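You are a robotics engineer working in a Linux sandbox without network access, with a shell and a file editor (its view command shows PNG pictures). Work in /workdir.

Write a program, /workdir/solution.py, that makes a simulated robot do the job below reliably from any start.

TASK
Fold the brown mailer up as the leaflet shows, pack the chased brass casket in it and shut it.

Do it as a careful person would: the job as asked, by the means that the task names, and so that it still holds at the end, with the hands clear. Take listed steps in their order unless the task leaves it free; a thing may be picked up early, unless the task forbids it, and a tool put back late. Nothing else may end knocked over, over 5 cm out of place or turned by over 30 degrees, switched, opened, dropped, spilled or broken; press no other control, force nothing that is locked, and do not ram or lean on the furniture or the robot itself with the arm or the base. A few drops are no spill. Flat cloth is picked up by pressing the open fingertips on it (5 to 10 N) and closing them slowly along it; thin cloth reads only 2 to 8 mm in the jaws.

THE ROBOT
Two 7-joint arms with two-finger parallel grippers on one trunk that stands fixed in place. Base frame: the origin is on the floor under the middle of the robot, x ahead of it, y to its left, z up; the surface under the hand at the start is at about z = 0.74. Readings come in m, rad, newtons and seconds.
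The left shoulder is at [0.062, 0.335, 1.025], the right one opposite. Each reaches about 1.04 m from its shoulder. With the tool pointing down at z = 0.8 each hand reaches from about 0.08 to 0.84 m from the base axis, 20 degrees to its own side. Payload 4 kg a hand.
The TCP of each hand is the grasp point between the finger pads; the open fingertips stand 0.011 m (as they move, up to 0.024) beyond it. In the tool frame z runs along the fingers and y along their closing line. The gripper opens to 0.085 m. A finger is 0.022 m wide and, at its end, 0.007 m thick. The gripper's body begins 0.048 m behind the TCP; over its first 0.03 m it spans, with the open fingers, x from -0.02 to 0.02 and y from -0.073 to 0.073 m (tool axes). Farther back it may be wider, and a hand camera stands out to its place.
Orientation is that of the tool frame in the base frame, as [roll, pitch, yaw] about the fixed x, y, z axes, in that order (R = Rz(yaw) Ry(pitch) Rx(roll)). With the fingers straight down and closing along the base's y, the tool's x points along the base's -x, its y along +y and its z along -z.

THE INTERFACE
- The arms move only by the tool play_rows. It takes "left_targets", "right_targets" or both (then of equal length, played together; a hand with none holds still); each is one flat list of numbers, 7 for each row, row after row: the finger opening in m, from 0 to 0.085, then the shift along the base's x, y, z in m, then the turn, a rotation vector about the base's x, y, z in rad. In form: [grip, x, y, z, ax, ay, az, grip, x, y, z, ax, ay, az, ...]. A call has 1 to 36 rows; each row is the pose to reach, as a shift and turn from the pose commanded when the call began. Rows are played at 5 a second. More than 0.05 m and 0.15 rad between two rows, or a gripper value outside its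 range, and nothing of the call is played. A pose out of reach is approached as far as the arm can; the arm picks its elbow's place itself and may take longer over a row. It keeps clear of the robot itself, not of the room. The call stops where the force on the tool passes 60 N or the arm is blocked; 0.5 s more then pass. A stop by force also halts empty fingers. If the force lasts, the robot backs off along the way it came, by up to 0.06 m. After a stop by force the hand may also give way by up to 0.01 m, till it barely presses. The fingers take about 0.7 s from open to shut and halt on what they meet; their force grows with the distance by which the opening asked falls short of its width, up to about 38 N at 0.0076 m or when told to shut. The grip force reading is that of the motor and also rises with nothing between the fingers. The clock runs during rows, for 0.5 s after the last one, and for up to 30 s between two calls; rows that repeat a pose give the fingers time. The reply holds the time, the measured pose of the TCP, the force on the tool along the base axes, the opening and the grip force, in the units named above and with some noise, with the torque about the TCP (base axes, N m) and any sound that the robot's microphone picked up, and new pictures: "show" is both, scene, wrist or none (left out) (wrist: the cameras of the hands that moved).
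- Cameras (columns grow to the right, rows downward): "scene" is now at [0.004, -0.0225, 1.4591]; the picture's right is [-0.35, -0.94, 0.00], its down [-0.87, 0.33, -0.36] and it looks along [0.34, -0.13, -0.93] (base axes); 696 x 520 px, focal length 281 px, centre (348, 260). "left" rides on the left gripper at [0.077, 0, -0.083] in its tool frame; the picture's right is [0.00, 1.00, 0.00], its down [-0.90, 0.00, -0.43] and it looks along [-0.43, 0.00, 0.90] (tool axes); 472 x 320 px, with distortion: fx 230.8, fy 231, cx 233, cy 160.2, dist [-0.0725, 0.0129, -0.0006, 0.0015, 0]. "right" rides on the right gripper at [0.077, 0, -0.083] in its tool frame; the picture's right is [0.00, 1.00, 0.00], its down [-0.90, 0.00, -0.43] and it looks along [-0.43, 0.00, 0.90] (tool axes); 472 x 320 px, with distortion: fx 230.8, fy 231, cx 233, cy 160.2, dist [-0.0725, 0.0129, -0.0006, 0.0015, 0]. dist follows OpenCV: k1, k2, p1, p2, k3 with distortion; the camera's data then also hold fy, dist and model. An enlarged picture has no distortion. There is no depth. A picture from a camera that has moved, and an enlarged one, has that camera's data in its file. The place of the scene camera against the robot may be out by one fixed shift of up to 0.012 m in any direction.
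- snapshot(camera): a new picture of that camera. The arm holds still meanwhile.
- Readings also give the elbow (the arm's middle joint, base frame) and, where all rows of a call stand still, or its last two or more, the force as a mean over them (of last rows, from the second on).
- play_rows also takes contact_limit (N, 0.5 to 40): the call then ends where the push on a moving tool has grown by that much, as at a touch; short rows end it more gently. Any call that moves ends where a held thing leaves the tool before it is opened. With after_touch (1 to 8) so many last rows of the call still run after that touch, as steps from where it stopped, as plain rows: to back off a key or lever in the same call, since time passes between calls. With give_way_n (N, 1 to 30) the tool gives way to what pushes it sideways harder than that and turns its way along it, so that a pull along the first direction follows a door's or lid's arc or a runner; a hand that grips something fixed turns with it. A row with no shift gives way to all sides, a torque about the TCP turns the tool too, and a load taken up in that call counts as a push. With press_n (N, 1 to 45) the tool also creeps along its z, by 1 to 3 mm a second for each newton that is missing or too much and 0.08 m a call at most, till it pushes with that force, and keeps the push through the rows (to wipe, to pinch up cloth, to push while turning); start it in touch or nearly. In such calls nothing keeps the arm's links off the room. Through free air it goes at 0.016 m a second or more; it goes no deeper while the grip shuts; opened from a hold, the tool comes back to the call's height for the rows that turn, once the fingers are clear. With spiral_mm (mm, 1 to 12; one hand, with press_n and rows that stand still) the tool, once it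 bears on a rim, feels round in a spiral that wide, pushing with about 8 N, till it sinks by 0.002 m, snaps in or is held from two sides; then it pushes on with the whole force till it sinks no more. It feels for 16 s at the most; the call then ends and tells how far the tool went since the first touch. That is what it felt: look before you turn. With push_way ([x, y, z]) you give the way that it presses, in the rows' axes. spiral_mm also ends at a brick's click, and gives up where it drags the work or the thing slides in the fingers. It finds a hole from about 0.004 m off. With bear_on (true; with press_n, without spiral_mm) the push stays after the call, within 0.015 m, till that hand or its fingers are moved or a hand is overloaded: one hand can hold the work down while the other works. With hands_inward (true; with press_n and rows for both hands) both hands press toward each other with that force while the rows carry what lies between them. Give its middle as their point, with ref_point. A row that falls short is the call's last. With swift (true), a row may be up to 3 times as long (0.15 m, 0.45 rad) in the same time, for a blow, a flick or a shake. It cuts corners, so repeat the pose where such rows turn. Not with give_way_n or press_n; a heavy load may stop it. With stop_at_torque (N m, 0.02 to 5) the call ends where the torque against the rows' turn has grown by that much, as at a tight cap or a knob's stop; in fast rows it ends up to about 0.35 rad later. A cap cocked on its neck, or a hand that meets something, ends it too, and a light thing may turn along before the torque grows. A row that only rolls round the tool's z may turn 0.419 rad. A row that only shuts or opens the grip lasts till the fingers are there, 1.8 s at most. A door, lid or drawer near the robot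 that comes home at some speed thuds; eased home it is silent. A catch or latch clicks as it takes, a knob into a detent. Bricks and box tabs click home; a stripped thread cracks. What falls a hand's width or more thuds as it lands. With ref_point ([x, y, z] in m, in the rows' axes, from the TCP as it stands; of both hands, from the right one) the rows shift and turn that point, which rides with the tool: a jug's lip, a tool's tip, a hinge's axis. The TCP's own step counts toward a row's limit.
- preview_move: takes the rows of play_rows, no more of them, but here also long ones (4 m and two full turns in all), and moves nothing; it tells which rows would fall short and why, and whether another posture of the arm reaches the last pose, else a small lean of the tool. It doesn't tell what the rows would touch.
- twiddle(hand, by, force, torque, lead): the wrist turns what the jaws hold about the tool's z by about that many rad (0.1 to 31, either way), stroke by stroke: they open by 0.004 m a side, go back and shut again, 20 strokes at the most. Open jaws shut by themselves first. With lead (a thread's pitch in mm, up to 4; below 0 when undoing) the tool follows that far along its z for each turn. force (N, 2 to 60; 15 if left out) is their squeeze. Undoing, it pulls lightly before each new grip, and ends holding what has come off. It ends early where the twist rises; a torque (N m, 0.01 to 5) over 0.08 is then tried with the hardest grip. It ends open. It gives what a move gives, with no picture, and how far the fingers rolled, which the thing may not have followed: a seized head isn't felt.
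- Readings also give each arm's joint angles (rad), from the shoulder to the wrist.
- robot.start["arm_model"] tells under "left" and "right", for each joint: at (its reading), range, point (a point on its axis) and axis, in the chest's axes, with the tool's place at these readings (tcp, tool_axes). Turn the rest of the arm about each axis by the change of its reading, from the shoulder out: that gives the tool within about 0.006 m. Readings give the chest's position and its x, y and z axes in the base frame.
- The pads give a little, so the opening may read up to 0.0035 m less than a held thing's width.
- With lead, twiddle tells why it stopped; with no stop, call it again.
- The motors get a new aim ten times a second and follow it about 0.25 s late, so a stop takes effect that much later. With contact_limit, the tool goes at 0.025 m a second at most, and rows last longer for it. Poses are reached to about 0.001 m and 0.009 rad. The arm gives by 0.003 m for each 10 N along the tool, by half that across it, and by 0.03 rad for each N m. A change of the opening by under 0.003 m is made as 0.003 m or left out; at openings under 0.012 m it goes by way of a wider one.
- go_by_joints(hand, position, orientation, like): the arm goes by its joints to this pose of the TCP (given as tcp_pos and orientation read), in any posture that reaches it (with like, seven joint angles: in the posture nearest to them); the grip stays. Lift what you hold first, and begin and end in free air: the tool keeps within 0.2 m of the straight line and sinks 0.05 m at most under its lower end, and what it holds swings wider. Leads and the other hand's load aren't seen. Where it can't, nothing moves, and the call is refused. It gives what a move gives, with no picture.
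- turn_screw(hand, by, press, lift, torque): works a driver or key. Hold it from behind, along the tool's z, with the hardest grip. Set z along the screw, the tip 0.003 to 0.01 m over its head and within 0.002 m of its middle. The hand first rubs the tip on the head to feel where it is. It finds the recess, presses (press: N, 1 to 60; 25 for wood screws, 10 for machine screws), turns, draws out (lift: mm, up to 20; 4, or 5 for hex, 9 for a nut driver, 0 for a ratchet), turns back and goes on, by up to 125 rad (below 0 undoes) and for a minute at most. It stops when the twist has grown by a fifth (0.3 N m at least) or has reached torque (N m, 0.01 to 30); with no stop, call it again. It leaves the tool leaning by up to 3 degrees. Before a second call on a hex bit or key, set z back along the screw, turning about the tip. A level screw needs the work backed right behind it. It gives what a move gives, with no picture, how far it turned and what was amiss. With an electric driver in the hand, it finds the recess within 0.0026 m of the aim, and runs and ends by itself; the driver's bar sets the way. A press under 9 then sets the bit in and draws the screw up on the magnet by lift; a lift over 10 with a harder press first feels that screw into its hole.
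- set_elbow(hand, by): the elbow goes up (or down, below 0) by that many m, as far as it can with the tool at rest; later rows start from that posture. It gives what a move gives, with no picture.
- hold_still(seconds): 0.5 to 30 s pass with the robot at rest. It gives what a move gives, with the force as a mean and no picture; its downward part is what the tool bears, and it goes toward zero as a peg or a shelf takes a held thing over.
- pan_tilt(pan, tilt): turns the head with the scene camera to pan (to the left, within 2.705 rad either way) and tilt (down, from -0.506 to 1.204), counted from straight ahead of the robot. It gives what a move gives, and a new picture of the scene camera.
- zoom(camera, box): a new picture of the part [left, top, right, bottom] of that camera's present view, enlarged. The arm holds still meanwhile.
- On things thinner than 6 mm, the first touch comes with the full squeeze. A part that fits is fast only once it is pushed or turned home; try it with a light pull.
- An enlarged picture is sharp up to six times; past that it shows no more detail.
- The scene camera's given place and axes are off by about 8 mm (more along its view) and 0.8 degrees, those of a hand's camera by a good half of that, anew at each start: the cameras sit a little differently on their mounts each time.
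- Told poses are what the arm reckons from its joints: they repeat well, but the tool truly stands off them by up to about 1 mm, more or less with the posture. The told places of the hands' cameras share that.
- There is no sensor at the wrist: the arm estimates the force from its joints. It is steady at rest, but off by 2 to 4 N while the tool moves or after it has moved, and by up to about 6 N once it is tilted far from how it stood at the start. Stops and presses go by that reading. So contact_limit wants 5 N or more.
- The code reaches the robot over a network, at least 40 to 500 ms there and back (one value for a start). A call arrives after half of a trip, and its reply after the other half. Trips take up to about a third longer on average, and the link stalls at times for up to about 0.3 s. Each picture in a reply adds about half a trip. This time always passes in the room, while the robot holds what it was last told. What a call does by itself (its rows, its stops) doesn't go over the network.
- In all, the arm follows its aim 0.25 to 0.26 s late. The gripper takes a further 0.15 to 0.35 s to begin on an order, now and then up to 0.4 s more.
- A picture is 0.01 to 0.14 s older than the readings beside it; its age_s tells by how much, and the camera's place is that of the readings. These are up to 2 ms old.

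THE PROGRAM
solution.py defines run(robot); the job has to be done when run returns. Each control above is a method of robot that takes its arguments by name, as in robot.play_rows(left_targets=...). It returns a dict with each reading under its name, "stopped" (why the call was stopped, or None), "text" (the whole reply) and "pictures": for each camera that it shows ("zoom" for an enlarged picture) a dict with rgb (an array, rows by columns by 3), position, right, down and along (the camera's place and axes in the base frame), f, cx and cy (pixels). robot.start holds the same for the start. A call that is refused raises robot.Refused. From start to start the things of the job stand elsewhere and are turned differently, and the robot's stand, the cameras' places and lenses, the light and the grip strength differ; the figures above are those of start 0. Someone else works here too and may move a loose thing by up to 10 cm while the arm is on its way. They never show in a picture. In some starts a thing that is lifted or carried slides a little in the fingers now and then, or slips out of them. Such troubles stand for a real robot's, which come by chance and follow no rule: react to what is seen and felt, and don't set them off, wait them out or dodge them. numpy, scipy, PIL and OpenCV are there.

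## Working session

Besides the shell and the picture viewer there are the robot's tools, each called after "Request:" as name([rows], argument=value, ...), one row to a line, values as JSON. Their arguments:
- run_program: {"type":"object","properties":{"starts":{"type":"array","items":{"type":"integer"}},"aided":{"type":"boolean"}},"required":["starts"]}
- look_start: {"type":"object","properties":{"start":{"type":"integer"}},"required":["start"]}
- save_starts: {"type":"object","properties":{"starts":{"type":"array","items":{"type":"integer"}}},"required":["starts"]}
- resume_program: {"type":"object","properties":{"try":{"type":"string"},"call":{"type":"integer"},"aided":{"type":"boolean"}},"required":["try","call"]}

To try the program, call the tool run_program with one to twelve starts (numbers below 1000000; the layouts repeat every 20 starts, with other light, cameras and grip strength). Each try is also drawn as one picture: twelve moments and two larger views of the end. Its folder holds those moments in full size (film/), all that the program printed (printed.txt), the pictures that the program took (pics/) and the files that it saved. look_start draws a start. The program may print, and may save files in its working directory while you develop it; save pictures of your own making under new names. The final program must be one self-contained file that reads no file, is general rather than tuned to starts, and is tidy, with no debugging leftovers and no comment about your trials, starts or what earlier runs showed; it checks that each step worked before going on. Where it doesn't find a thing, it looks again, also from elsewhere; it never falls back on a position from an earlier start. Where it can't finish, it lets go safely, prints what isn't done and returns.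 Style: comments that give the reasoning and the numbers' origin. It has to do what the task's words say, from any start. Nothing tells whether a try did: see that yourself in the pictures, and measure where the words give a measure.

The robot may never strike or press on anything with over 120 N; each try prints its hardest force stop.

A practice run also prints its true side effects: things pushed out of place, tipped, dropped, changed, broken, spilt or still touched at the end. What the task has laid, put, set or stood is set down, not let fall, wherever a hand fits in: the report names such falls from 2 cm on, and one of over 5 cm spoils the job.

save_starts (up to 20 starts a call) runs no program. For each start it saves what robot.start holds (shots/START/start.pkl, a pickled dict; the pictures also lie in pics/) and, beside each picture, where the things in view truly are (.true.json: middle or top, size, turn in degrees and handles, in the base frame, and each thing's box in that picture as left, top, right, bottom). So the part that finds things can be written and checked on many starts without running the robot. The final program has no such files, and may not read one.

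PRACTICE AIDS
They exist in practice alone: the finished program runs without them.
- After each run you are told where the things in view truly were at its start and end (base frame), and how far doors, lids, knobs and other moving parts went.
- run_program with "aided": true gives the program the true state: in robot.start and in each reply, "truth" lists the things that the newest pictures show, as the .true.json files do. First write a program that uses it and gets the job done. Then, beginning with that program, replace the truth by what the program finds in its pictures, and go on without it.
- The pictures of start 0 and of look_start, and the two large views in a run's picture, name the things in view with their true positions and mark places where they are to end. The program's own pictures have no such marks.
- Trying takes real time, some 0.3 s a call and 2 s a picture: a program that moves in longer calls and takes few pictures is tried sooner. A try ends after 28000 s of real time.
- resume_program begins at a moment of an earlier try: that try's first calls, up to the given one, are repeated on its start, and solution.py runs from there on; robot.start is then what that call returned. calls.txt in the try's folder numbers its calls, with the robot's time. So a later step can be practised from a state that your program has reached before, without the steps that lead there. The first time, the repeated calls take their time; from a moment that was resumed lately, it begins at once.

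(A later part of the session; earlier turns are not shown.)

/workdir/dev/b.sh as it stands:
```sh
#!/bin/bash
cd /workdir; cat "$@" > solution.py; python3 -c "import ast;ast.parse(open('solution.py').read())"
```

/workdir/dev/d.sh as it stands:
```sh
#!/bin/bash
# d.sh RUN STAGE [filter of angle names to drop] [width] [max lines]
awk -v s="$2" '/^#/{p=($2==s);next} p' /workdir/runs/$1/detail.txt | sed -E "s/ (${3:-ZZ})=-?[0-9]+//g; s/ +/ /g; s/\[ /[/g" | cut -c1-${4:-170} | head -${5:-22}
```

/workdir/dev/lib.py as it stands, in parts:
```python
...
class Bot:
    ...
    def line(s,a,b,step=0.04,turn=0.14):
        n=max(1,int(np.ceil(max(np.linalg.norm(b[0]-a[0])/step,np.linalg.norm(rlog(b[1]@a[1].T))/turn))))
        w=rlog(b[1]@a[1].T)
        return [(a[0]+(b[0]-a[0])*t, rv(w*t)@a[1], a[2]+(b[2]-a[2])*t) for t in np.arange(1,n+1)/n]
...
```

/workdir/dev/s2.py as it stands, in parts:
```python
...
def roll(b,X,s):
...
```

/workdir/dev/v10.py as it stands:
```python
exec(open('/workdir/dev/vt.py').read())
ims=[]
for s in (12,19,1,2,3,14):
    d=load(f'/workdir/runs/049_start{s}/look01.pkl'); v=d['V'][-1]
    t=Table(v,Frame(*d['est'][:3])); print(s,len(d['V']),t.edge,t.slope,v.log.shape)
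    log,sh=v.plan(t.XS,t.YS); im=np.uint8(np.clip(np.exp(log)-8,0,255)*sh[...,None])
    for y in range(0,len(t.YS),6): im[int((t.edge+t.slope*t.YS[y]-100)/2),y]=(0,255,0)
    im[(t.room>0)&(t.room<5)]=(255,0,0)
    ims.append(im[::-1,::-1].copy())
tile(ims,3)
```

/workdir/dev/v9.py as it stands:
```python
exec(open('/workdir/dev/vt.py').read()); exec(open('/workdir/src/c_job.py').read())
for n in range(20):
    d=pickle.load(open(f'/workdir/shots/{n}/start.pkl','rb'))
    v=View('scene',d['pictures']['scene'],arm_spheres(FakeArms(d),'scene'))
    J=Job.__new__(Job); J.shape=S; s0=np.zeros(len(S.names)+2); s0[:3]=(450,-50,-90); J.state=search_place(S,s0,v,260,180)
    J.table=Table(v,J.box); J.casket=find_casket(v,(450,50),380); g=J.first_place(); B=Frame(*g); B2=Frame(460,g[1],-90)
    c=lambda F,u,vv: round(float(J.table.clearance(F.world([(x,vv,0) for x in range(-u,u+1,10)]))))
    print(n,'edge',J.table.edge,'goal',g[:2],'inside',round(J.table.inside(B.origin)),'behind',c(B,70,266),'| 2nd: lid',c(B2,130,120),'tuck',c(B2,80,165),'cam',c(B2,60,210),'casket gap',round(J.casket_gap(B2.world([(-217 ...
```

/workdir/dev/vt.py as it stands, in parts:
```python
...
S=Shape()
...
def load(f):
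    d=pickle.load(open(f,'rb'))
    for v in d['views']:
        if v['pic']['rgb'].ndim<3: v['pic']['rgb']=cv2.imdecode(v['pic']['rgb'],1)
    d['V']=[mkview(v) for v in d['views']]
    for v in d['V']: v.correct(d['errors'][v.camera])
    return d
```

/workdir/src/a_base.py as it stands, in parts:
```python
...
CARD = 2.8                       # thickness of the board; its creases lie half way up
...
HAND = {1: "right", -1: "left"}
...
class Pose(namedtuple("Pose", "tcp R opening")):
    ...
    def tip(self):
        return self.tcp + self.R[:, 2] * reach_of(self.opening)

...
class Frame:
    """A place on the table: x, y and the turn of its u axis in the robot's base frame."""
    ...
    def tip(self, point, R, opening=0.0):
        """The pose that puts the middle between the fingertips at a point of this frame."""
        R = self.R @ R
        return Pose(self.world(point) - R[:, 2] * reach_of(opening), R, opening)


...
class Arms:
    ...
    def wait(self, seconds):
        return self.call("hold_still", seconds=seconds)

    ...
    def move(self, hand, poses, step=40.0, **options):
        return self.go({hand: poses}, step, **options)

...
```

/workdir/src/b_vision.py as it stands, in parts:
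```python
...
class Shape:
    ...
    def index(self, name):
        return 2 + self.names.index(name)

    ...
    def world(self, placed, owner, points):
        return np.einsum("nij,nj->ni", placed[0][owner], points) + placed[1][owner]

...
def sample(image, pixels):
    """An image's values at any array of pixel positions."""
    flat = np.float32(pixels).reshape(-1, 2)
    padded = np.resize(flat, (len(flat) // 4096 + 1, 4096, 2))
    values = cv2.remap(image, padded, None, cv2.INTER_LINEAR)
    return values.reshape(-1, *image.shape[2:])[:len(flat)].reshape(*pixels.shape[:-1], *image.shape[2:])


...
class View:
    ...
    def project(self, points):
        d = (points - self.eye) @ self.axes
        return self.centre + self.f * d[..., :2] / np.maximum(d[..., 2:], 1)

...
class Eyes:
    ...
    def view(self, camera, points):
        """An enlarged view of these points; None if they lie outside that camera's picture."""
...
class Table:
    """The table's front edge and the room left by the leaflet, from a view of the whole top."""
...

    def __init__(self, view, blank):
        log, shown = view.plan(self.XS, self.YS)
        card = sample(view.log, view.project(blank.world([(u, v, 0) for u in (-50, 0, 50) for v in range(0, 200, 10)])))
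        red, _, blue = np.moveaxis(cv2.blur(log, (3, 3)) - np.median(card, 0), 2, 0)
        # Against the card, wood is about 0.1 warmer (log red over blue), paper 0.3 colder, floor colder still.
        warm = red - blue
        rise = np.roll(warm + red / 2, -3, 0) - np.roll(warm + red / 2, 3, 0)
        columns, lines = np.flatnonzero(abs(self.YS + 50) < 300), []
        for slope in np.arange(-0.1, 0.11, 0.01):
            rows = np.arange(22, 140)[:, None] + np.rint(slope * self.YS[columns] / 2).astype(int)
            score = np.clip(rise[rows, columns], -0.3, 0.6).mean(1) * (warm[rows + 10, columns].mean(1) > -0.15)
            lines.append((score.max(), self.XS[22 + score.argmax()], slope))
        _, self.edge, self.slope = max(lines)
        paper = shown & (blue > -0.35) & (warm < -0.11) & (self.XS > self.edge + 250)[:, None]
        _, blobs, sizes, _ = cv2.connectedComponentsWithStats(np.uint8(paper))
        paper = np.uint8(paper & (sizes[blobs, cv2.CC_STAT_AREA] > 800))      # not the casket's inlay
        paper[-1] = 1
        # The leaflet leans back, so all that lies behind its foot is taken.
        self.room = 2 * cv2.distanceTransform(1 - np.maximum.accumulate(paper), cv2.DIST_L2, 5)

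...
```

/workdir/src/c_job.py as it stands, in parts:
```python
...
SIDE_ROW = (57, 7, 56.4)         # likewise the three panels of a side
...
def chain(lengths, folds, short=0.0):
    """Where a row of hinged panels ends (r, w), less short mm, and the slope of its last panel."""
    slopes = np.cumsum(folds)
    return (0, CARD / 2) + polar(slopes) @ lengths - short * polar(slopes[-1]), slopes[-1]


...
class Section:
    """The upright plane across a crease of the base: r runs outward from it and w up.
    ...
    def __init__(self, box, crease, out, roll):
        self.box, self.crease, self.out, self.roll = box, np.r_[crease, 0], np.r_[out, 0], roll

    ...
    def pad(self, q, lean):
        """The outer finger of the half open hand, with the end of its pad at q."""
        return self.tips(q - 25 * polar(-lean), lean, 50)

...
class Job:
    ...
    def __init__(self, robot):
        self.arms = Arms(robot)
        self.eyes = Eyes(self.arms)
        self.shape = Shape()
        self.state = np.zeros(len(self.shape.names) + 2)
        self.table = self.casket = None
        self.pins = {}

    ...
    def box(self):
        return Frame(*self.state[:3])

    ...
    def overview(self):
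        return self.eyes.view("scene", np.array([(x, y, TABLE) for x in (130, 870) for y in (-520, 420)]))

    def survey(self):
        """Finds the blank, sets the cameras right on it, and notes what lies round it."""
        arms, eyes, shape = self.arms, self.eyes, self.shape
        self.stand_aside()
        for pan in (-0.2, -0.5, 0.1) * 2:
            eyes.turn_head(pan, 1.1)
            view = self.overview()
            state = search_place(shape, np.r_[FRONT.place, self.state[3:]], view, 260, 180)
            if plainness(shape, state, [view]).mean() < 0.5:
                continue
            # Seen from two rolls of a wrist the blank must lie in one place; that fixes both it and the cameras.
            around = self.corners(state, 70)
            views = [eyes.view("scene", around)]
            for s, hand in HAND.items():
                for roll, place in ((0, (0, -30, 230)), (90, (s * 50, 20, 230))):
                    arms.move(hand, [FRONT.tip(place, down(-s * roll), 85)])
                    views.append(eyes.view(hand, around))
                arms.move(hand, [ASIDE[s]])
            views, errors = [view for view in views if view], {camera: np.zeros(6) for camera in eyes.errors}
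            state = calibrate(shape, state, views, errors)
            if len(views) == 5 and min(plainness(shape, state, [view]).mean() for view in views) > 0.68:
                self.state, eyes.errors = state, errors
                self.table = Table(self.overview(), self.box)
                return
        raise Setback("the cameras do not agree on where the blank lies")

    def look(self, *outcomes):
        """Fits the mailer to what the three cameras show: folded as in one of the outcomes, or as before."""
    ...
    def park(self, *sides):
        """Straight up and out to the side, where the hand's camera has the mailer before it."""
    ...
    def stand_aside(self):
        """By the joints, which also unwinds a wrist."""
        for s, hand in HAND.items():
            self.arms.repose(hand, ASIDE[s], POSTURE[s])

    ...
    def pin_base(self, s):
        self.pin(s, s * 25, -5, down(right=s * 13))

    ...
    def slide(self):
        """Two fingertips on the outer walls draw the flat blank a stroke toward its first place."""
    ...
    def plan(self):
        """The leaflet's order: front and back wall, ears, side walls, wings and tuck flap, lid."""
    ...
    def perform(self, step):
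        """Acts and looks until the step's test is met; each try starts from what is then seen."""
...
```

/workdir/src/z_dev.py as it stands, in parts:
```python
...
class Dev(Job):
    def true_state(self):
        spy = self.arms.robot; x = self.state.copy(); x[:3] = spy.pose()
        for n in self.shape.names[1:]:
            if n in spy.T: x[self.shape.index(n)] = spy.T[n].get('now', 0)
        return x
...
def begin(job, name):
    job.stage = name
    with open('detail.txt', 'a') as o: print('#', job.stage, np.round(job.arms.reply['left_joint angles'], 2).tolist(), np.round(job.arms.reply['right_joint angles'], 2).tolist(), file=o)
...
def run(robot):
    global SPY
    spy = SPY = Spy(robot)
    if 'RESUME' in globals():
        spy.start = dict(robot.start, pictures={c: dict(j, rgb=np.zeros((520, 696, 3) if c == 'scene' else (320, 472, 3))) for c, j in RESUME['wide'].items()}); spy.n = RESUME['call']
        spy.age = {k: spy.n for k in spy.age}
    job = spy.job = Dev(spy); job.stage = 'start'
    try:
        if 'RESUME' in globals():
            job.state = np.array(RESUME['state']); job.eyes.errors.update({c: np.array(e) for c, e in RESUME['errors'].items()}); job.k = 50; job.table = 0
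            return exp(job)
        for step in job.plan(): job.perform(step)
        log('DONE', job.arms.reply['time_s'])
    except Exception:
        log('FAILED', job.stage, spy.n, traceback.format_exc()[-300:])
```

```bash
cd /workdir; python3 - <<'E'
import re
p='src/b_vision.py'; s=open(p).read()
a=s.index("        # Against the card, wood is about 0.1 warmer"); b=s.index("        paper = shown & (blue")
s=s[:a]+'''        # The edge is the last long step in brightness before the blank; one nearer is the foot of the top's front face.
        rise = np.roll(red, -2, 0) - np.roll(red, 2, 0)
        columns, last = np.flatnonzero(abs(self.YS + 50) < 300), np.searchsorted(self.XS, outline[:, 0].min())
        lines = [(abs(np.median(rise[row + np.rint(slope * self.YS[columns] / 2).astype(int), columns])), row, slope)
                 for row in range(last - 40, last + 3) for slope in np.arange(-0.04, 0.041, 0.01)]
        behind = max(row for step, row, _ in lines if step >= 0.6 * max(lines)[0])
        _, row, self.slope = max(line for line in lines if line[1] > behind - 4)
        self.edge = self.XS[row]
        # Against the card, wood is about 0.1 warmer (log red over blue) and paper 0.3 colder.
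        warm = red - blue
'''+s[b:]
s=s.replace('''    def __init__(self, view, blank):
        log, shown = view.plan(self.XS, self.YS)
        card = sample(view.log, view.project(blank.world([(u, v, 0) for u in (-50, 0, 50) for v in range(0, 200, 10)])))
''','''    def __init__(self, view, blank, outline):
        log, shown = view.plan(self.XS, self.YS)
        card = sample(view.log, view.project(blank.world([(u, v, 0) for u in (-50, 0, 50) for v in range(0, 200, 10)])))
''')
open(p,'w').write(s)
p='src/c_job.py'; s=open(p).read()
s=s.replace("self.table = Table(self.overview(), self.box)","self.table = Table(self.overview(), self.box, self.box.world(shape.points))")
open(p,'w').write(s)
for p in ('dev/v9.py','dev/v10.py'):
    s=open(p).read().replace("Table(v,J.box)","Table(v,J.box,J.box.world(S.points))").replace("Table(v,Frame(*d['est'][:3]))","Table(v,Frame(*d['est'][:3]),Frame(*d['est'][:3]).world(S.points))"); open(p,'w').write(s)
E
python3 dev/v10.py; python3 dev/v9.py | head -22; python3 -c "
import json,glob
for n in (0,1,12):
    j=json.load(open(glob.glob(f'/workdir/shots/{n}/pics/*scene.true.json')[0]));print([ (t['name']) for t in (j if isinstance(j,list) else j.get('things',j))][:40] if n==0 else '')
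"
```

```text
12 7 296.0 0.010000000000000009 (520, 696, 3)
19 7 296.0 6.938893903907228e-18 (520, 696, 3)
1 7 244.0 6.938893903907228e-18 (520, 696, 3)
2 7 244.0 0.040000000000000015 (520, 696, 3)
3 7 244.0 -0.009999999999999995 (520, 696, 3)
14 7 194.0 -0.009999999999999995 (520, 696, 3)
0 edge 170.0 goal [ 350. -155.] inside 182 behind 56 | 2nd: lid 84 tuck 46 cam 4 casket gap 53
1 edge 232.0 goal [ 335. -130.] inside 104 behind 59 | 2nd: lid 74 tuck 34 cam 0 casket gap 53
2 edge 240.0 goal [ 350. -130.] inside 111 behind 60 | 2nd: lid 96 tuck 52 cam 6 casket gap 137
3 edge 248.0 goal [ 350. -150.] inside 102 behind 59 | 2nd: lid 83 tuck 49 cam 8 casket gap 52
4 edge 246.0 goal [ 360. -130.] inside 114 behind 80 | 2nd: lid 124 tuck 82 cam 36 casket gap 73
5 edge 248.0 goal [ 360. -130.] inside 112 behind 77 | 2nd: lid 101 tuck 76 cam 39 casket gap 82
6 edge 242.0 goal [ 360. -130.] inside 117 behind 78 | 2nd: lid 117 tuck 78 cam 34 casket gap 97
7 edge 242.0 goal [ 360. -130.] inside 118 behind 58 | 2nd: lid 102 tuck 60 cam 15 casket gap 82
8 edge 186.0 goal [ 320. -130.] inside 135 behind 59 | 2nd: lid 44 tuck 20 cam 0 casket gap 91
9 edge 254.0 goal [ 360. -175.] inside 108 behind 88 | 2nd: lid 120 tuck 88 cam 47 casket gap 53
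10 edge 282.0 goal [ 375. -180.] inside 89 behind 115 | 2nd: lid 164 tuck 129 cam 86 casket gap 52
11 edge 242.0 goal [ 360. -130.] inside 118 behind 73 | 2nd: lid 103 tuck 72 cam 34 casket gap 82
12 edge 324.0 goal [ 415. -130.] inside 88 behind 86 | 2nd: lid 182 tuck 140 cam 98 casket gap 137
13 edge 230.0 goal [ 360. -130.] inside 130 behind 76 | 2nd: lid 114 tuck 77 cam 34 casket gap 79
14 edge 188.0 goal [ 330. -130.] inside 141 behind 54 | 2nd: lid 57 tuck 24 cam 0 casket gap 89
15 edge 150.0 goal [ 345. -130.] inside 195 behind 53 | 2nd: lid 68 tuck 37 cam 0 casket gap 66
16 edge 274.0 goal [ 360. -130.] inside 86 behind 117 | 2nd: lid 152 tuck 118 cam 75 casket gap 106
17 edge 194.0 goal [ 315. -130.] inside 120 behind 58 | 2nd: lid 56 tuck 14 cam 0 casket gap 53
18 edge 312.0 goal [ 400. -145.] inside 87 behind 124 | 2nd: lid 208 tuck 166 cam 120 casket gap 52
19 edge 300.0 goal [ 385. -130.] inside 86 behind 122 | 2nd: lid 190 tuck 146 cam 102 casket gap 59
['brown mailer', 'chased brass casket', 'brown mailer inside', 'brown mailer right inner wall', 'brown mailer right wall top', 'brown mailer right outer wall', 'brown mailer right front ear', 'brown mailer right back ear', 'brown mailer right lid wing', 'brown mailer tuck flap', 'brown mailer front wall', 'brown mailer back wall', 'brown mailer left lid wing', 'brown mailer lid', 'leaflet', 'brown mailer left back ear']
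```

```bash
cd /workdir; for s in 1 14 2 3; do echo "== $s"; dev/d.sh 049_start$s lock_side+1 'L|TF|RFE|LFE|RLW|LLW|LBE' 150 21 | tail -n +6 | cut -c1-150; done
```

```text
== 1
168 345 play l [-90.7 23.3 37.5] o3.2 F[1.9 0.3 -1.1] | BW=92 FW=86 RIW=24 RWT=8 | [1.6 -1.3 2.5] 0 
172 348 play r [164.4 -0.2 72.2] o0.0 F[0.2 -0.9 0.9] | BW=92 RBE=88 RIW=24 ROW=46 RWT=8 | [-0.5 1.5 0.1] 0 
173 356 play r [49.4 0.5 26.9] o0.0 F[-0.8 -0.9 3.6] | BW=92 FW=85 RBE=89 RIW=122 ROW=87 RWT=20 | [-0.5 0.8 0.6] 0 
174 360 hold | BW=92 FW=85 RBE=89 RIW=123 ROW=88 RWT=20 | [-0.5 0.8 0.6] 0 
175 363 play r [118.5 -0.7 99.2] o0.0 F[-0.4 -0.1 -0.3] | BW=92 RBE=88 RIW=65 ROW=42 RWT=8 | [1.1 0.9 1.3] 0 
176 365 play r [137.3 -0.6 84.5] o53.6 F[-0.3 0. 0.5] | BW=92 RBE=88 RIW=66 ROW=45 RWT=8 | [0.7 0.7 1.2] 0 
177 373 play r [82.9 -0.8 10.9] o23.2 F[0. 0.6 1.3] | BW=92 FW=87 RBE=105 RIW=41 ROW=3 RWT=137 | [-3.5 3.1 -1.8] 0 
178 374 play r [88.4 -0.3 9.6] o3.2 F[-2.3 0.3 1.2] | BW=92 FW=86 RBE=91 RIW=80 RWT=100 | [-3.4 1.7 -0.7] 0 
179 376 play r [89.7 -0.8 99.5] o29.9 F[-0.1 -0.1 -1.4] | BW=92 RBE=100 RIW=63 ROW=7 | [-2.2 2.6 -0.9] 0 
180 379 play l [-92.9 15.7 80.7] o22.0 F[0.2 1. -0.2] | BW=81 RBE=80 RIW=20 ROW=14 RWT=81 | [-2.3 2.6 -0.7] 0 
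181 381 play l [-209.1 -17. 150.1] o0.0 F[2.1 0.8 0.7] r [209.9 -24.4 148.7] o0.0 F[0.6 -0.2 -0.5] | RBE=80 RIW=20 ROW=14 RWT=81 | [-2.3 2.5 -0.7] 0 
188 388 play l [-95.1 39.4 105. ] o25.2 F[1.3 0.9 -0.4] | BW=81 FW=85 RIW=20 RWT=81 | [-1. 1.4 0.2] 0 
189 390 play l [-93.7 29.2 42.2] o25.2 F[0.4 2.1 -1. ] | BW=81 FW=85 RIW=20 RWT=81 | [-1. 1.4 0.2] 0 
190 392 play l [-93.9 29.5 40.8] o3.2 F[-0.2 2. -1.1] | BW=81 FW=85 RIW=20 RWT=80 | [0.9 2.9 0.9] 0 
191 396 play l [-91. 23.2 37.1] o3.2 F[0.8 1. -0.2] | BW=90 FW=85 RIW=20 RWT=80 | [2.8 -1.1 2.2] 0 
195 399 play r [135.3 -0.2 37.3] o63.2 F[0.1 -0.1 3. ] | BW=90 RBE=81 RIW=31 ROW=18 RWT=98 | [-0.7 1.1 0.4] 0 
== 14
177 364 play l [-91.8 23.1 37.1] o3.2 F[1.7 2.7 0. ] | BW=92 FW=85 RIW=18 RWT=7 | [2.2 -0.4 2.4] 0 
181 368 play r [165.7 0.7 69.6] o0.0 F[0.6 -1.1 0.6] | BW=92 RBE=88 RIW=18 ROW=47 RWT=7 | [-1.8 0.5 0.1] 0 
182 376 play r [48.2 1.1 39.9] o0.0 F[0.2 0.5 2.6] | BW=92 FW=84 RBE=90 RIW=55 ROW=90 RWT=72 | [-1.8 0.8 0.1] 0 
183 377 play r [48.2 0.7 26.3] o0.0 F[-0. -0.6 2.6] | BW=91 FW=84 RBE=89 RIW=64 ROW=87 RWT=77 | [-1.9 0.5 0.2] 0 
184 381 hold | BW=91 FW=84 RBE=89 RIW=64 ROW=87 RWT=77 | [-1.8 0.5 0.1] 0 
185 384 play r [117.3 1. 98.3] o0.0 F[-0.3 0.1 -0.9] | BW=91 RBE=88 RIW=35 ROW=50 RWT=43 | [-0.8 0.5 0.8] 0 
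186 385 play r [135.8 1.5 85.1] o54.0 F[-0.3 -0.1 -1.5] | BW=91 RBE=88 RIW=35 ROW=50 RWT=43 | [-0.8 0.5 0.8] 0 
187 392 play r [81.8 0.5 10.9] o24.3 F[1.4 0.1 1.2] | BW=91 FW=83 RBE=89 RIW=82 ROW=89 RWT=80 | [-1.8 1.3 0.1] 0 
188 394 play r [89.2 0.5 9.6] o9.1 F[0.9 0.5 2.2] | BW=91 FW=83 RBE=90 RIW=111 ROW=90 RWT=69 | [-1.4 1.5 -0.2] 0 
189 396 play r [89.7 0.5 99.1] o30.4 F[-0.2 0.1 -0.5] | BW=91 RBE=87 RIW=58 ROW=51 RWT=46 | [2.1 -0.7 2.2] 0 
190 398 play l [-92.3 15.4 81.9] o22.0 F[3.2 1.1 -0.1] | BW=81 RBE=81 RIW=58 ROW=51 RWT=46 | [2.5 -0.8 2.4] 0 
191 400 play l [-210.6 -5.2 151.1] o0.0 F[3.1 1.4 -1.3] r [207.1 -34.5 149.7] o0.0 F[0.4 0.7 -0.9] | RBE=81 RIW=58 ROW=51 RWT=46 | [2.4 -0.8 2.4] 0 
198 407 play l [-94.4 38.3 105.2] o24.9 F[1.6 0.4 0.9] | BW=81 FW=83 RIW=58 RWT=46 | [-1.1 1.3 -0.1] 0 
199 409 play l [-94.3 29.9 41.7] o24.9 F[2.6 0.9 0.1] | BW=81 FW=83 RIW=58 RWT=46 | [-1.1 1.3 -0.1] 0 
200 412 play l [-94.5 29.8 41.3] o3.2 F[1.9 0.8 0.4] | BW=81 FW=83 RIW=58 RWT=45 | [0.5 3.9 1.3] 0 
201 415 play l [-91.3 22.8 37.6] o3.2 F[2.4 0. -0.8] | BW=90 FW=83 RIW=58 RWT=45 | [0.6 0.6 1.4] 0 
== 2
176 371 play l [-90.2 23.7 37.8] o2.9 F[-0.4 1.8 2.2] | BW=91 FW=85 RIW=16 RWT=10 | [0.8 -1.8 2.3] 0 
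180 374 play r [167.8 0.2 69.9] o0.0 F[0.2 1.1 1.4] | BW=91 RBE=87 RIW=16 ROW=46 RWT=10 | [-1. 1.6 0.6] 0 
181 382 play r [49.1 0.5 36. ] o0.0 F[-1.6 2. 4. ] | BW=91 FW=84 RBE=90 RIW=38 ROW=90 RWT=93 | [-0.9 1.7 0.6] 0 
182 383 play r [49.4 0.6 27.7] o0.0 F[-2.4 2.1 4.4] | BW=91 FW=85 RBE=90 RIW=46 ROW=90 RWT=95 | [-0.9 1.7 0.6] 0 
183 388 hold | BW=91 FW=85 RBE=90 RIW=45 ROW=89 RWT=96 | [-0.9 1.6 0.6] 0 
184 391 play r [117.9 0.3 99.4] o0.0 F[-1. 1.7 2.4] | BW=91 RBE=87 RIW=24 ROW=51 RWT=54 | [-0.9 1.3 1.1] 0 
185 392 play r [137. 0.2 85.7] o53.7 F[-0.8 1. 1.5] | BW=91 RBE=87 RIW=24 ROW=51 RWT=54 | [-0.9 1.3 1.1] 0 
186 399 play r [82.1 1.2 12.2] o24.9 F[-3.1 1.4 2.4] | BW=91 FW=85 RBE=89 RIW=65 ROW=89 RWT=96 | [-0.9 0.7 1.1] 0 
187 401 play r [89.8 1.4 13.8] o9.7 F[-2.3 -0.5 8.8] | BW=91 FW=85 RBE=90 RIW=109 ROW=90 RWT=71 | [0.1 0.9 1.1] 0 
188 403 play r [90.5 0.1 100.3] o29.9 F[-0.2 0.7 -0.3] | BW=91 RBE=90 RIW=101 ROW=90 RWT=78 | [0. 1.4 1.3] 0 
189 405 play l [-93.7 16.4 81. ] o22.0 F[0.4 0.6 -1.9] | BW=91 RBE=90 RIW=100 ROW=90 RWT=79 | [0.3 1.4 1.5] 0 
190 407 play l [-209. -23.5 150. ] o0.0 F[0.7 2.1 -1. ] r [211. -15.6 149.8] o0.0 F[-0.6 2.5 0.7] | RBE=90 RIW=100 ROW=90 RWT=79 | [0.4 1.3 1.5] 0 
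194 413 play r [89.6 -21.8 68.6] o0.0 F[-0.8 0.6 0.9] | BW=91 FW=85 RBE=90 RIW=100 ROW=90 RWT=79 | [-0.1 1.7 0.8] 0 
195 415 play r [89.7 -21.9 60.2] o0.0 F[-0.1 0.8 3.9] | BW=91 FW=88 RBE=90 RIW=99 ROW=90 RWT=80 | [-0.1 1.7 0.8] 0 heard: click, click | stopped in ro
196 417 play r [88.4 -21.8 58.5] o0.0 F[-0.6 -6.5 35.2] | BW=91 FW=88 RBE=90 RIW=87 ROW=90 RWT=94 | [-0.1 1.7 0.8] 0 
197 418 play r [90.4 -21.7 74.9] o0.0 F[0.1 0.2 0. ] | BW=91 FW=88 RBE=90 RIW=87 ROW=90 RWT=92 | [-0.1 1.2 0.8] 0 
== 3
205 455 play l [-91.2 23.3 37.2] o3.2 F[0. 1.5 0.8] | BW=91 FW=85 RWT=23 | [3.3 -1. 2.6] 0 
209 460 play r [165. -0.1 72.9] o0.0 F[2.5 1.2 -0.8] | BW=91 RBE=87 ROW=48 RWT=23 | [-0.6 -1.7 -0.1] 0 
210 468 play r [48.6 0.8 33.3] o0.0 F[0.7 -0.2 4. ] | BW=91 FW=85 RBE=90 RIW=32 ROW=90 RWT=97 | [-0.7 -1.6 -0.1] 0 
211 470 play r [48.6 0.9 28.4] o0.0 F[0.3 -0. 3.5] | BW=91 FW=86 RBE=90 RIW=36 ROW=90 RWT=98 | [-0.7 -1.8 -0.1] 0 
212 474 hold | BW=91 FW=86 RBE=90 RIW=36 ROW=90 RWT=99 | [-0.7 -2. -0.1] 0 
213 477 play r [118.2 0.3 100.7] o0.0 F[0.6 0.1 0.3] | BW=91 RBE=87 RIW=18 ROW=49 RWT=57 | [0. -1.9 0.4] 0 
214 478 play r [136.8 0.3 86.1] o53.6 F[0.5 -0.4 0.3] | BW=91 RBE=87 RIW=18 ROW=49 RWT=57 | [0.3 -1.9 0.5] 0 
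215 486 play r [82.7 1. 14.7] o26.0 F[3.2 -1.5 6.1] | BW=91 FW=86 RBE=90 RIW=60 ROW=90 RWT=98 | [0.1 -0.8 0.2] 0 
216 488 play r [86.4 1. 14.2] o23.6 F[-0.3 0. 6.4] | BW=91 FW=86 RBE=89 RIW=69 ROW=89 RWT=93 | [0. -2.8 0.4] 0 
217 490 play r [85.3 1.4 14.2] o23.1 F[8.8 -2.3 23.5] | BW=91 FW=86 RBE=90 RIW=74 ROW=90 RWT=89 | [0. -1.8 0.4] 0 
218 492 play r [79.8 -0.2 10.8] o32.0 F[4.5 -0.4 0.3] | BW=91 FW=86 RBE=90 RIW=62 ROW=90 RWT=92 | [-0.1 -0.8 0. ] 0 
219 495 play r [90.9 -0.1 11.6] o9.2 F[3.7 -0.9 4.5] | BW=91 FW=86 RBE=90 RIW=109 ROW=90 RWT=71 | [0.2 -0.6 -0. ] 0 
220 497 play r [89.6 -0. 100.9] o30.4 F[-0.2 0.6 1.2] | BW=91 RBE=90 RIW=99 ROW=90 RWT=80 | [1.1 -2.6 1. ] 0 
221 499 play l [-89.7 14.7 81.7] o21.9 F[0.2 -0.4 -1.3] | BW=91 RBE=90 RIW=99 ROW=90 RWT=80 | [1.1 -2.7 0.9] 0 heard: click, click
222 501 play l [-210.3 -9.6 150.5] o0.0 F[1.4 0.4 -0.2] r [208.9 -30. 151.2] o0.0 F[1.7 0.5 0.4] | RBE=90 RIW=99 ROW=90 RWT=80 | [1. -2.7 0.9] 0 
226 507 play r [89.5 -21.9 68.5] o0.0 F[0.9 0. 0.6] | BW=91 FW=88 RBE=90 RIW=99 ROW=90 RWT=80 | [-0.7 -1.5 -0.4] 0 
```

```bash
cd /workdir
for s in 1 14 3; do echo "== $s"; dev/d.sh 049_start$s raise_side+1 'L|TF|RFE|LFE|RLW|LLW|LBE|BW|FW|RBE' 120 16 | tail -n +4 | cut -c1-120; done
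```

```text
== 1
149 306 play r [159.4 -0.3 61.3] o49.9 F[1.1 -0.1 0.1] | RWT=4 | [-0.7 0.9 0.1] 0 
150 308 play r [196.6 -1.1 6.5] o49.9 F[0.5 0.3 0.4] | RWT=4 | [-0.7 0.9 0.1] 0 
151 309 play r [185.3 -0.3 10.3] o51.3 F[6.2 -0.8 -0.3] | RWT=5 | [-0.7 0.9 0.1] 0 
152 313 play r [141.4 -0.4 55.3] o50.8 F[1.2 -0.3 0.6] | RIW=58 ROW=4 RWT=16 | [-0.8 0.9 0.1] 0 
153 315 play r [164.7 -0. 49.2] o2.9 F[2.3 -1.4 0.2] | RIW=52 ROW=7 RWT=16 | [-0.8 0.9 0.1] 0 
154 317 play r [164.7 -0. 49.3] o2.9 F[2.5 -1.3 0.4] | RIW=52 ROW=7 RWT=16 | [-0.8 0.9 0.1] 0 
155 321 play r [85.9 0.1 103.9] o3.2 F[4.3 0.2 8. ] | RIW=7 ROW=90 RWT=3 | [-0.8 0.9 0.1] 0 
156 325 hold | RIW=6 ROW=90 RWT=3 | [-0.8 0.9 0.1] 0 
157 327 play r [124.2 0. 95.8] o3.2 F[3.9 0.3 7.8] | RIW=24 ROW=58 RWT=8 | [-0.5 0.9 0.1] 0 
158 329 play r [123.1 -0.1 132.6] o29.9 F[0.3 0.6 0.6] | RIW=24 ROW=48 RWT=8 | [-0.3 0.9 0.2] 0 
159 331 play r [211.3 -16.5 149.6] o0.0 F[0.8 1.1 -0.5] | RIW=24 ROW=48 RWT=8 | [-0.3 0.9 0.2] 0 
== 14
158 325 play r [157.5 0.3 61.5] o50.3 F[0.2 -0.7 -1.6] | RWT=4 | [-0.7 0.6 0.1] 0 
159 328 play r [195.1 0.2 6.5] o50.3 F[-0. -0.8 0.3] | RWT=4 | [-0.7 0.6 0.1] 0 
160 329 play r [185.3 1.1 9.9] o52.1 F[8.5 0.3 -0.8] | RWT=5 | [-0.7 0.6 0.1] 0 
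161 333 play r [140. 0.6 54.6] o50.7 F[3.5 -0.6 -1.3] | RIW=44 ROW=11 RWT=20 | [-0.6 0.6 0.1] 0 
162 335 play r [162.7 0.2 48.7] o2.9 F[0.2 -1.8 0.5] | RIW=43 ROW=12 RWT=20 | [-0.6 0.6 0.1] 0 
163 336 play r [162.7 0.2 48.7] o2.9 F[0.2 -2.1 0.5] | RIW=43 ROW=12 RWT=20 | [-0.6 0.6 0.1] 0 
164 341 play r [86.4 0.5 97.2] o3.2 F[5.5 0.3 -4.5] | RIW=5 ROW=91 RWT=4 | [-0.6 0.6 0.1] 0 
165 344 hold | RIW=5 ROW=91 RWT=4 | [-0.6 0.6 0.1] 0 
166 346 play r [120.6 0.6 92.1] o3.2 F[-1.4 -1. -4.4] | RIW=18 ROW=65 RWT=6 | [-0.6 0.6 0.1] 0 
167 348 play r [122. 0.7 132.2] o30.0 F[-0.3 -0.1 -1.9] | RIW=18 ROW=49 RWT=7 | [-0.6 0.6 0.1] 0 
168 350 play r [208.4 -26.5 149.5] o0.0 F[0.1 0.3 -0.5] | RIW=18 ROW=49 RWT=7 | [-0.5 0.6 -0.1] 0 
== 3
186 411 play r [158. -0.5 62.7] o50.3 F[2.5 1. -1. ] | RWT=9 | [0.3 -2. -0.2] 0 
187 415 play r [195.8 0.4 8.4] o50.3 F[1.3 0.8 1.3] | RWT=9 | [0.3 -2.2 -0.2] 0 
188 417 play r [187.1 1.1 12.1] o52.4 F[12.1 -0.1 2. ] | RWT=10 | [0.3 -2.2 -0.2] 0 
189 420 play r [140.7 0.7 56.7] o50.8 F[1.8 0.9 1.8] | RIW=13 ROW=11 RWT=50 | [0.3 -2.2 -0.2] 0 
190 423 play r [163.2 0.6 50.9] o3.2 F[0. 1.7 0.7] | RIW=11 ROW=13 RWT=50 | [0.3 -2.2 -0.2] 0 
191 424 play r [163.2 0.6 50.8] o3.2 F[-0.3 1.8 0.7] | RIW=11 ROW=13 RWT=50 | [0.3 -2.2 -0.2] 0 
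192 429 play r [89. 1.4 99.7] o3.2 F[7. 2.5 -11.7] | RIW=-5 ROW=91 RWT=12 | [1.3 -4. -0.2] 1 
193 433 hold | RIW=-5 ROW=91 RWT=12 | [1.3 -4. -0.2] 1 
194 435 play r [120.3 1.3 94.3] o3.2 F[-2.7 0.2 -12.4] | ROW=69 RWT=17 | [1.4 -4.2 -0.4] 0 
195 438 play r [122.2 0.7 133.9] o29.9 F[1.4 -0.1 -1.6] | ROW=49 RWT=23 | [1.4 -4.5 -0.5] 0 
196 439 play r [209.3 -20.5 151.1] o0.0 F[0.4 0.4 0.3] | ROW=49 RWT=23 | [1.4 -4.5 -0.5] 0 
```

```bash
cd /workdir; python3 - <<'E'
p='src/z_dev.py'; s=open(p).read()
s=s.replace("        for step in job.plan(): job.perform(step)\n","        if 'exp' in globals(): return exp(job)\n        for step in job.plan(): job.perform(step)\n")
open(p,'w').write(s)
E
cat > src/z_exp.py <<'E'

def exp(job):
    arms = job.arms; steps = list(job.plan())
    job.stand_aside(); job.state = job.true_state(); job.table = None
    job.look = lambda *o: setattr(job, 'state', job.true_state())
    job.first_place = lambda: np.array([400., -130, -90]); job.next_place = lambda g: job.state[:3] + np.clip(g - job.state[:3], (-60, -60, -22), (60, 60, 22))
    for _ in range(3):
        if abs(job.state[2] + 90) > 12: begin(job, 'slide'); job.slide(); job.look()
    job.park(1, -1)
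    for s in (1, -1):
        begin(job, f'side{s:+d}'); job.look()
        hand, cut = HAND[s], Section(job.box, (s * 93, 0), (s, 0), 0)
        job.pin_base(-s)
        edge = sum(SIDE_ROW)
        arms.move(hand, [cut.pad((edge + 7, w), 7) for w in (100, 6)])
        arms.move(hand, [cut.pad((edge + 7, -4), 7)], 2, contact_limit=5)
        floor = arms.sent[hand].tip[2] - cut.pad((0, 0), 7).tip[2]
        arms.move(hand, [cut.pad((edge - 4, floor), 7)], 2, press_n=4, push_way=[0, 0, -1])
        b = 5 if s > 0 else 12
        arc = [chain(SIDE_ROW, (t * 42, min(1, 3 * t) * b, min(1, 3 * t) * b))[0] + (-4, floor - CARD / 2) for t in np.linspace(0, 1, 25)[1:] ** 1.3]
        for k in range(0, 24, 4): arms.move(hand, [cut.pad(q, 7) for q in arc[k:k + 4]])
        arms.wait(2)
        arms.move(hand, [cut.pad((edge + 7, w), 12) for w in (arc[-1][1] - 5, 10, floor + 1.7)], 12)
        arms.move(hand, [cut.pad((edge + 7, 100), 12)])
        job.park(1, -1)
    log('DONE')
E
dev/b.sh src/a_base.py src/b_vision.py src/c_job.py src/z_dev.py src/z_exp.py
```

```text
(no output)
```

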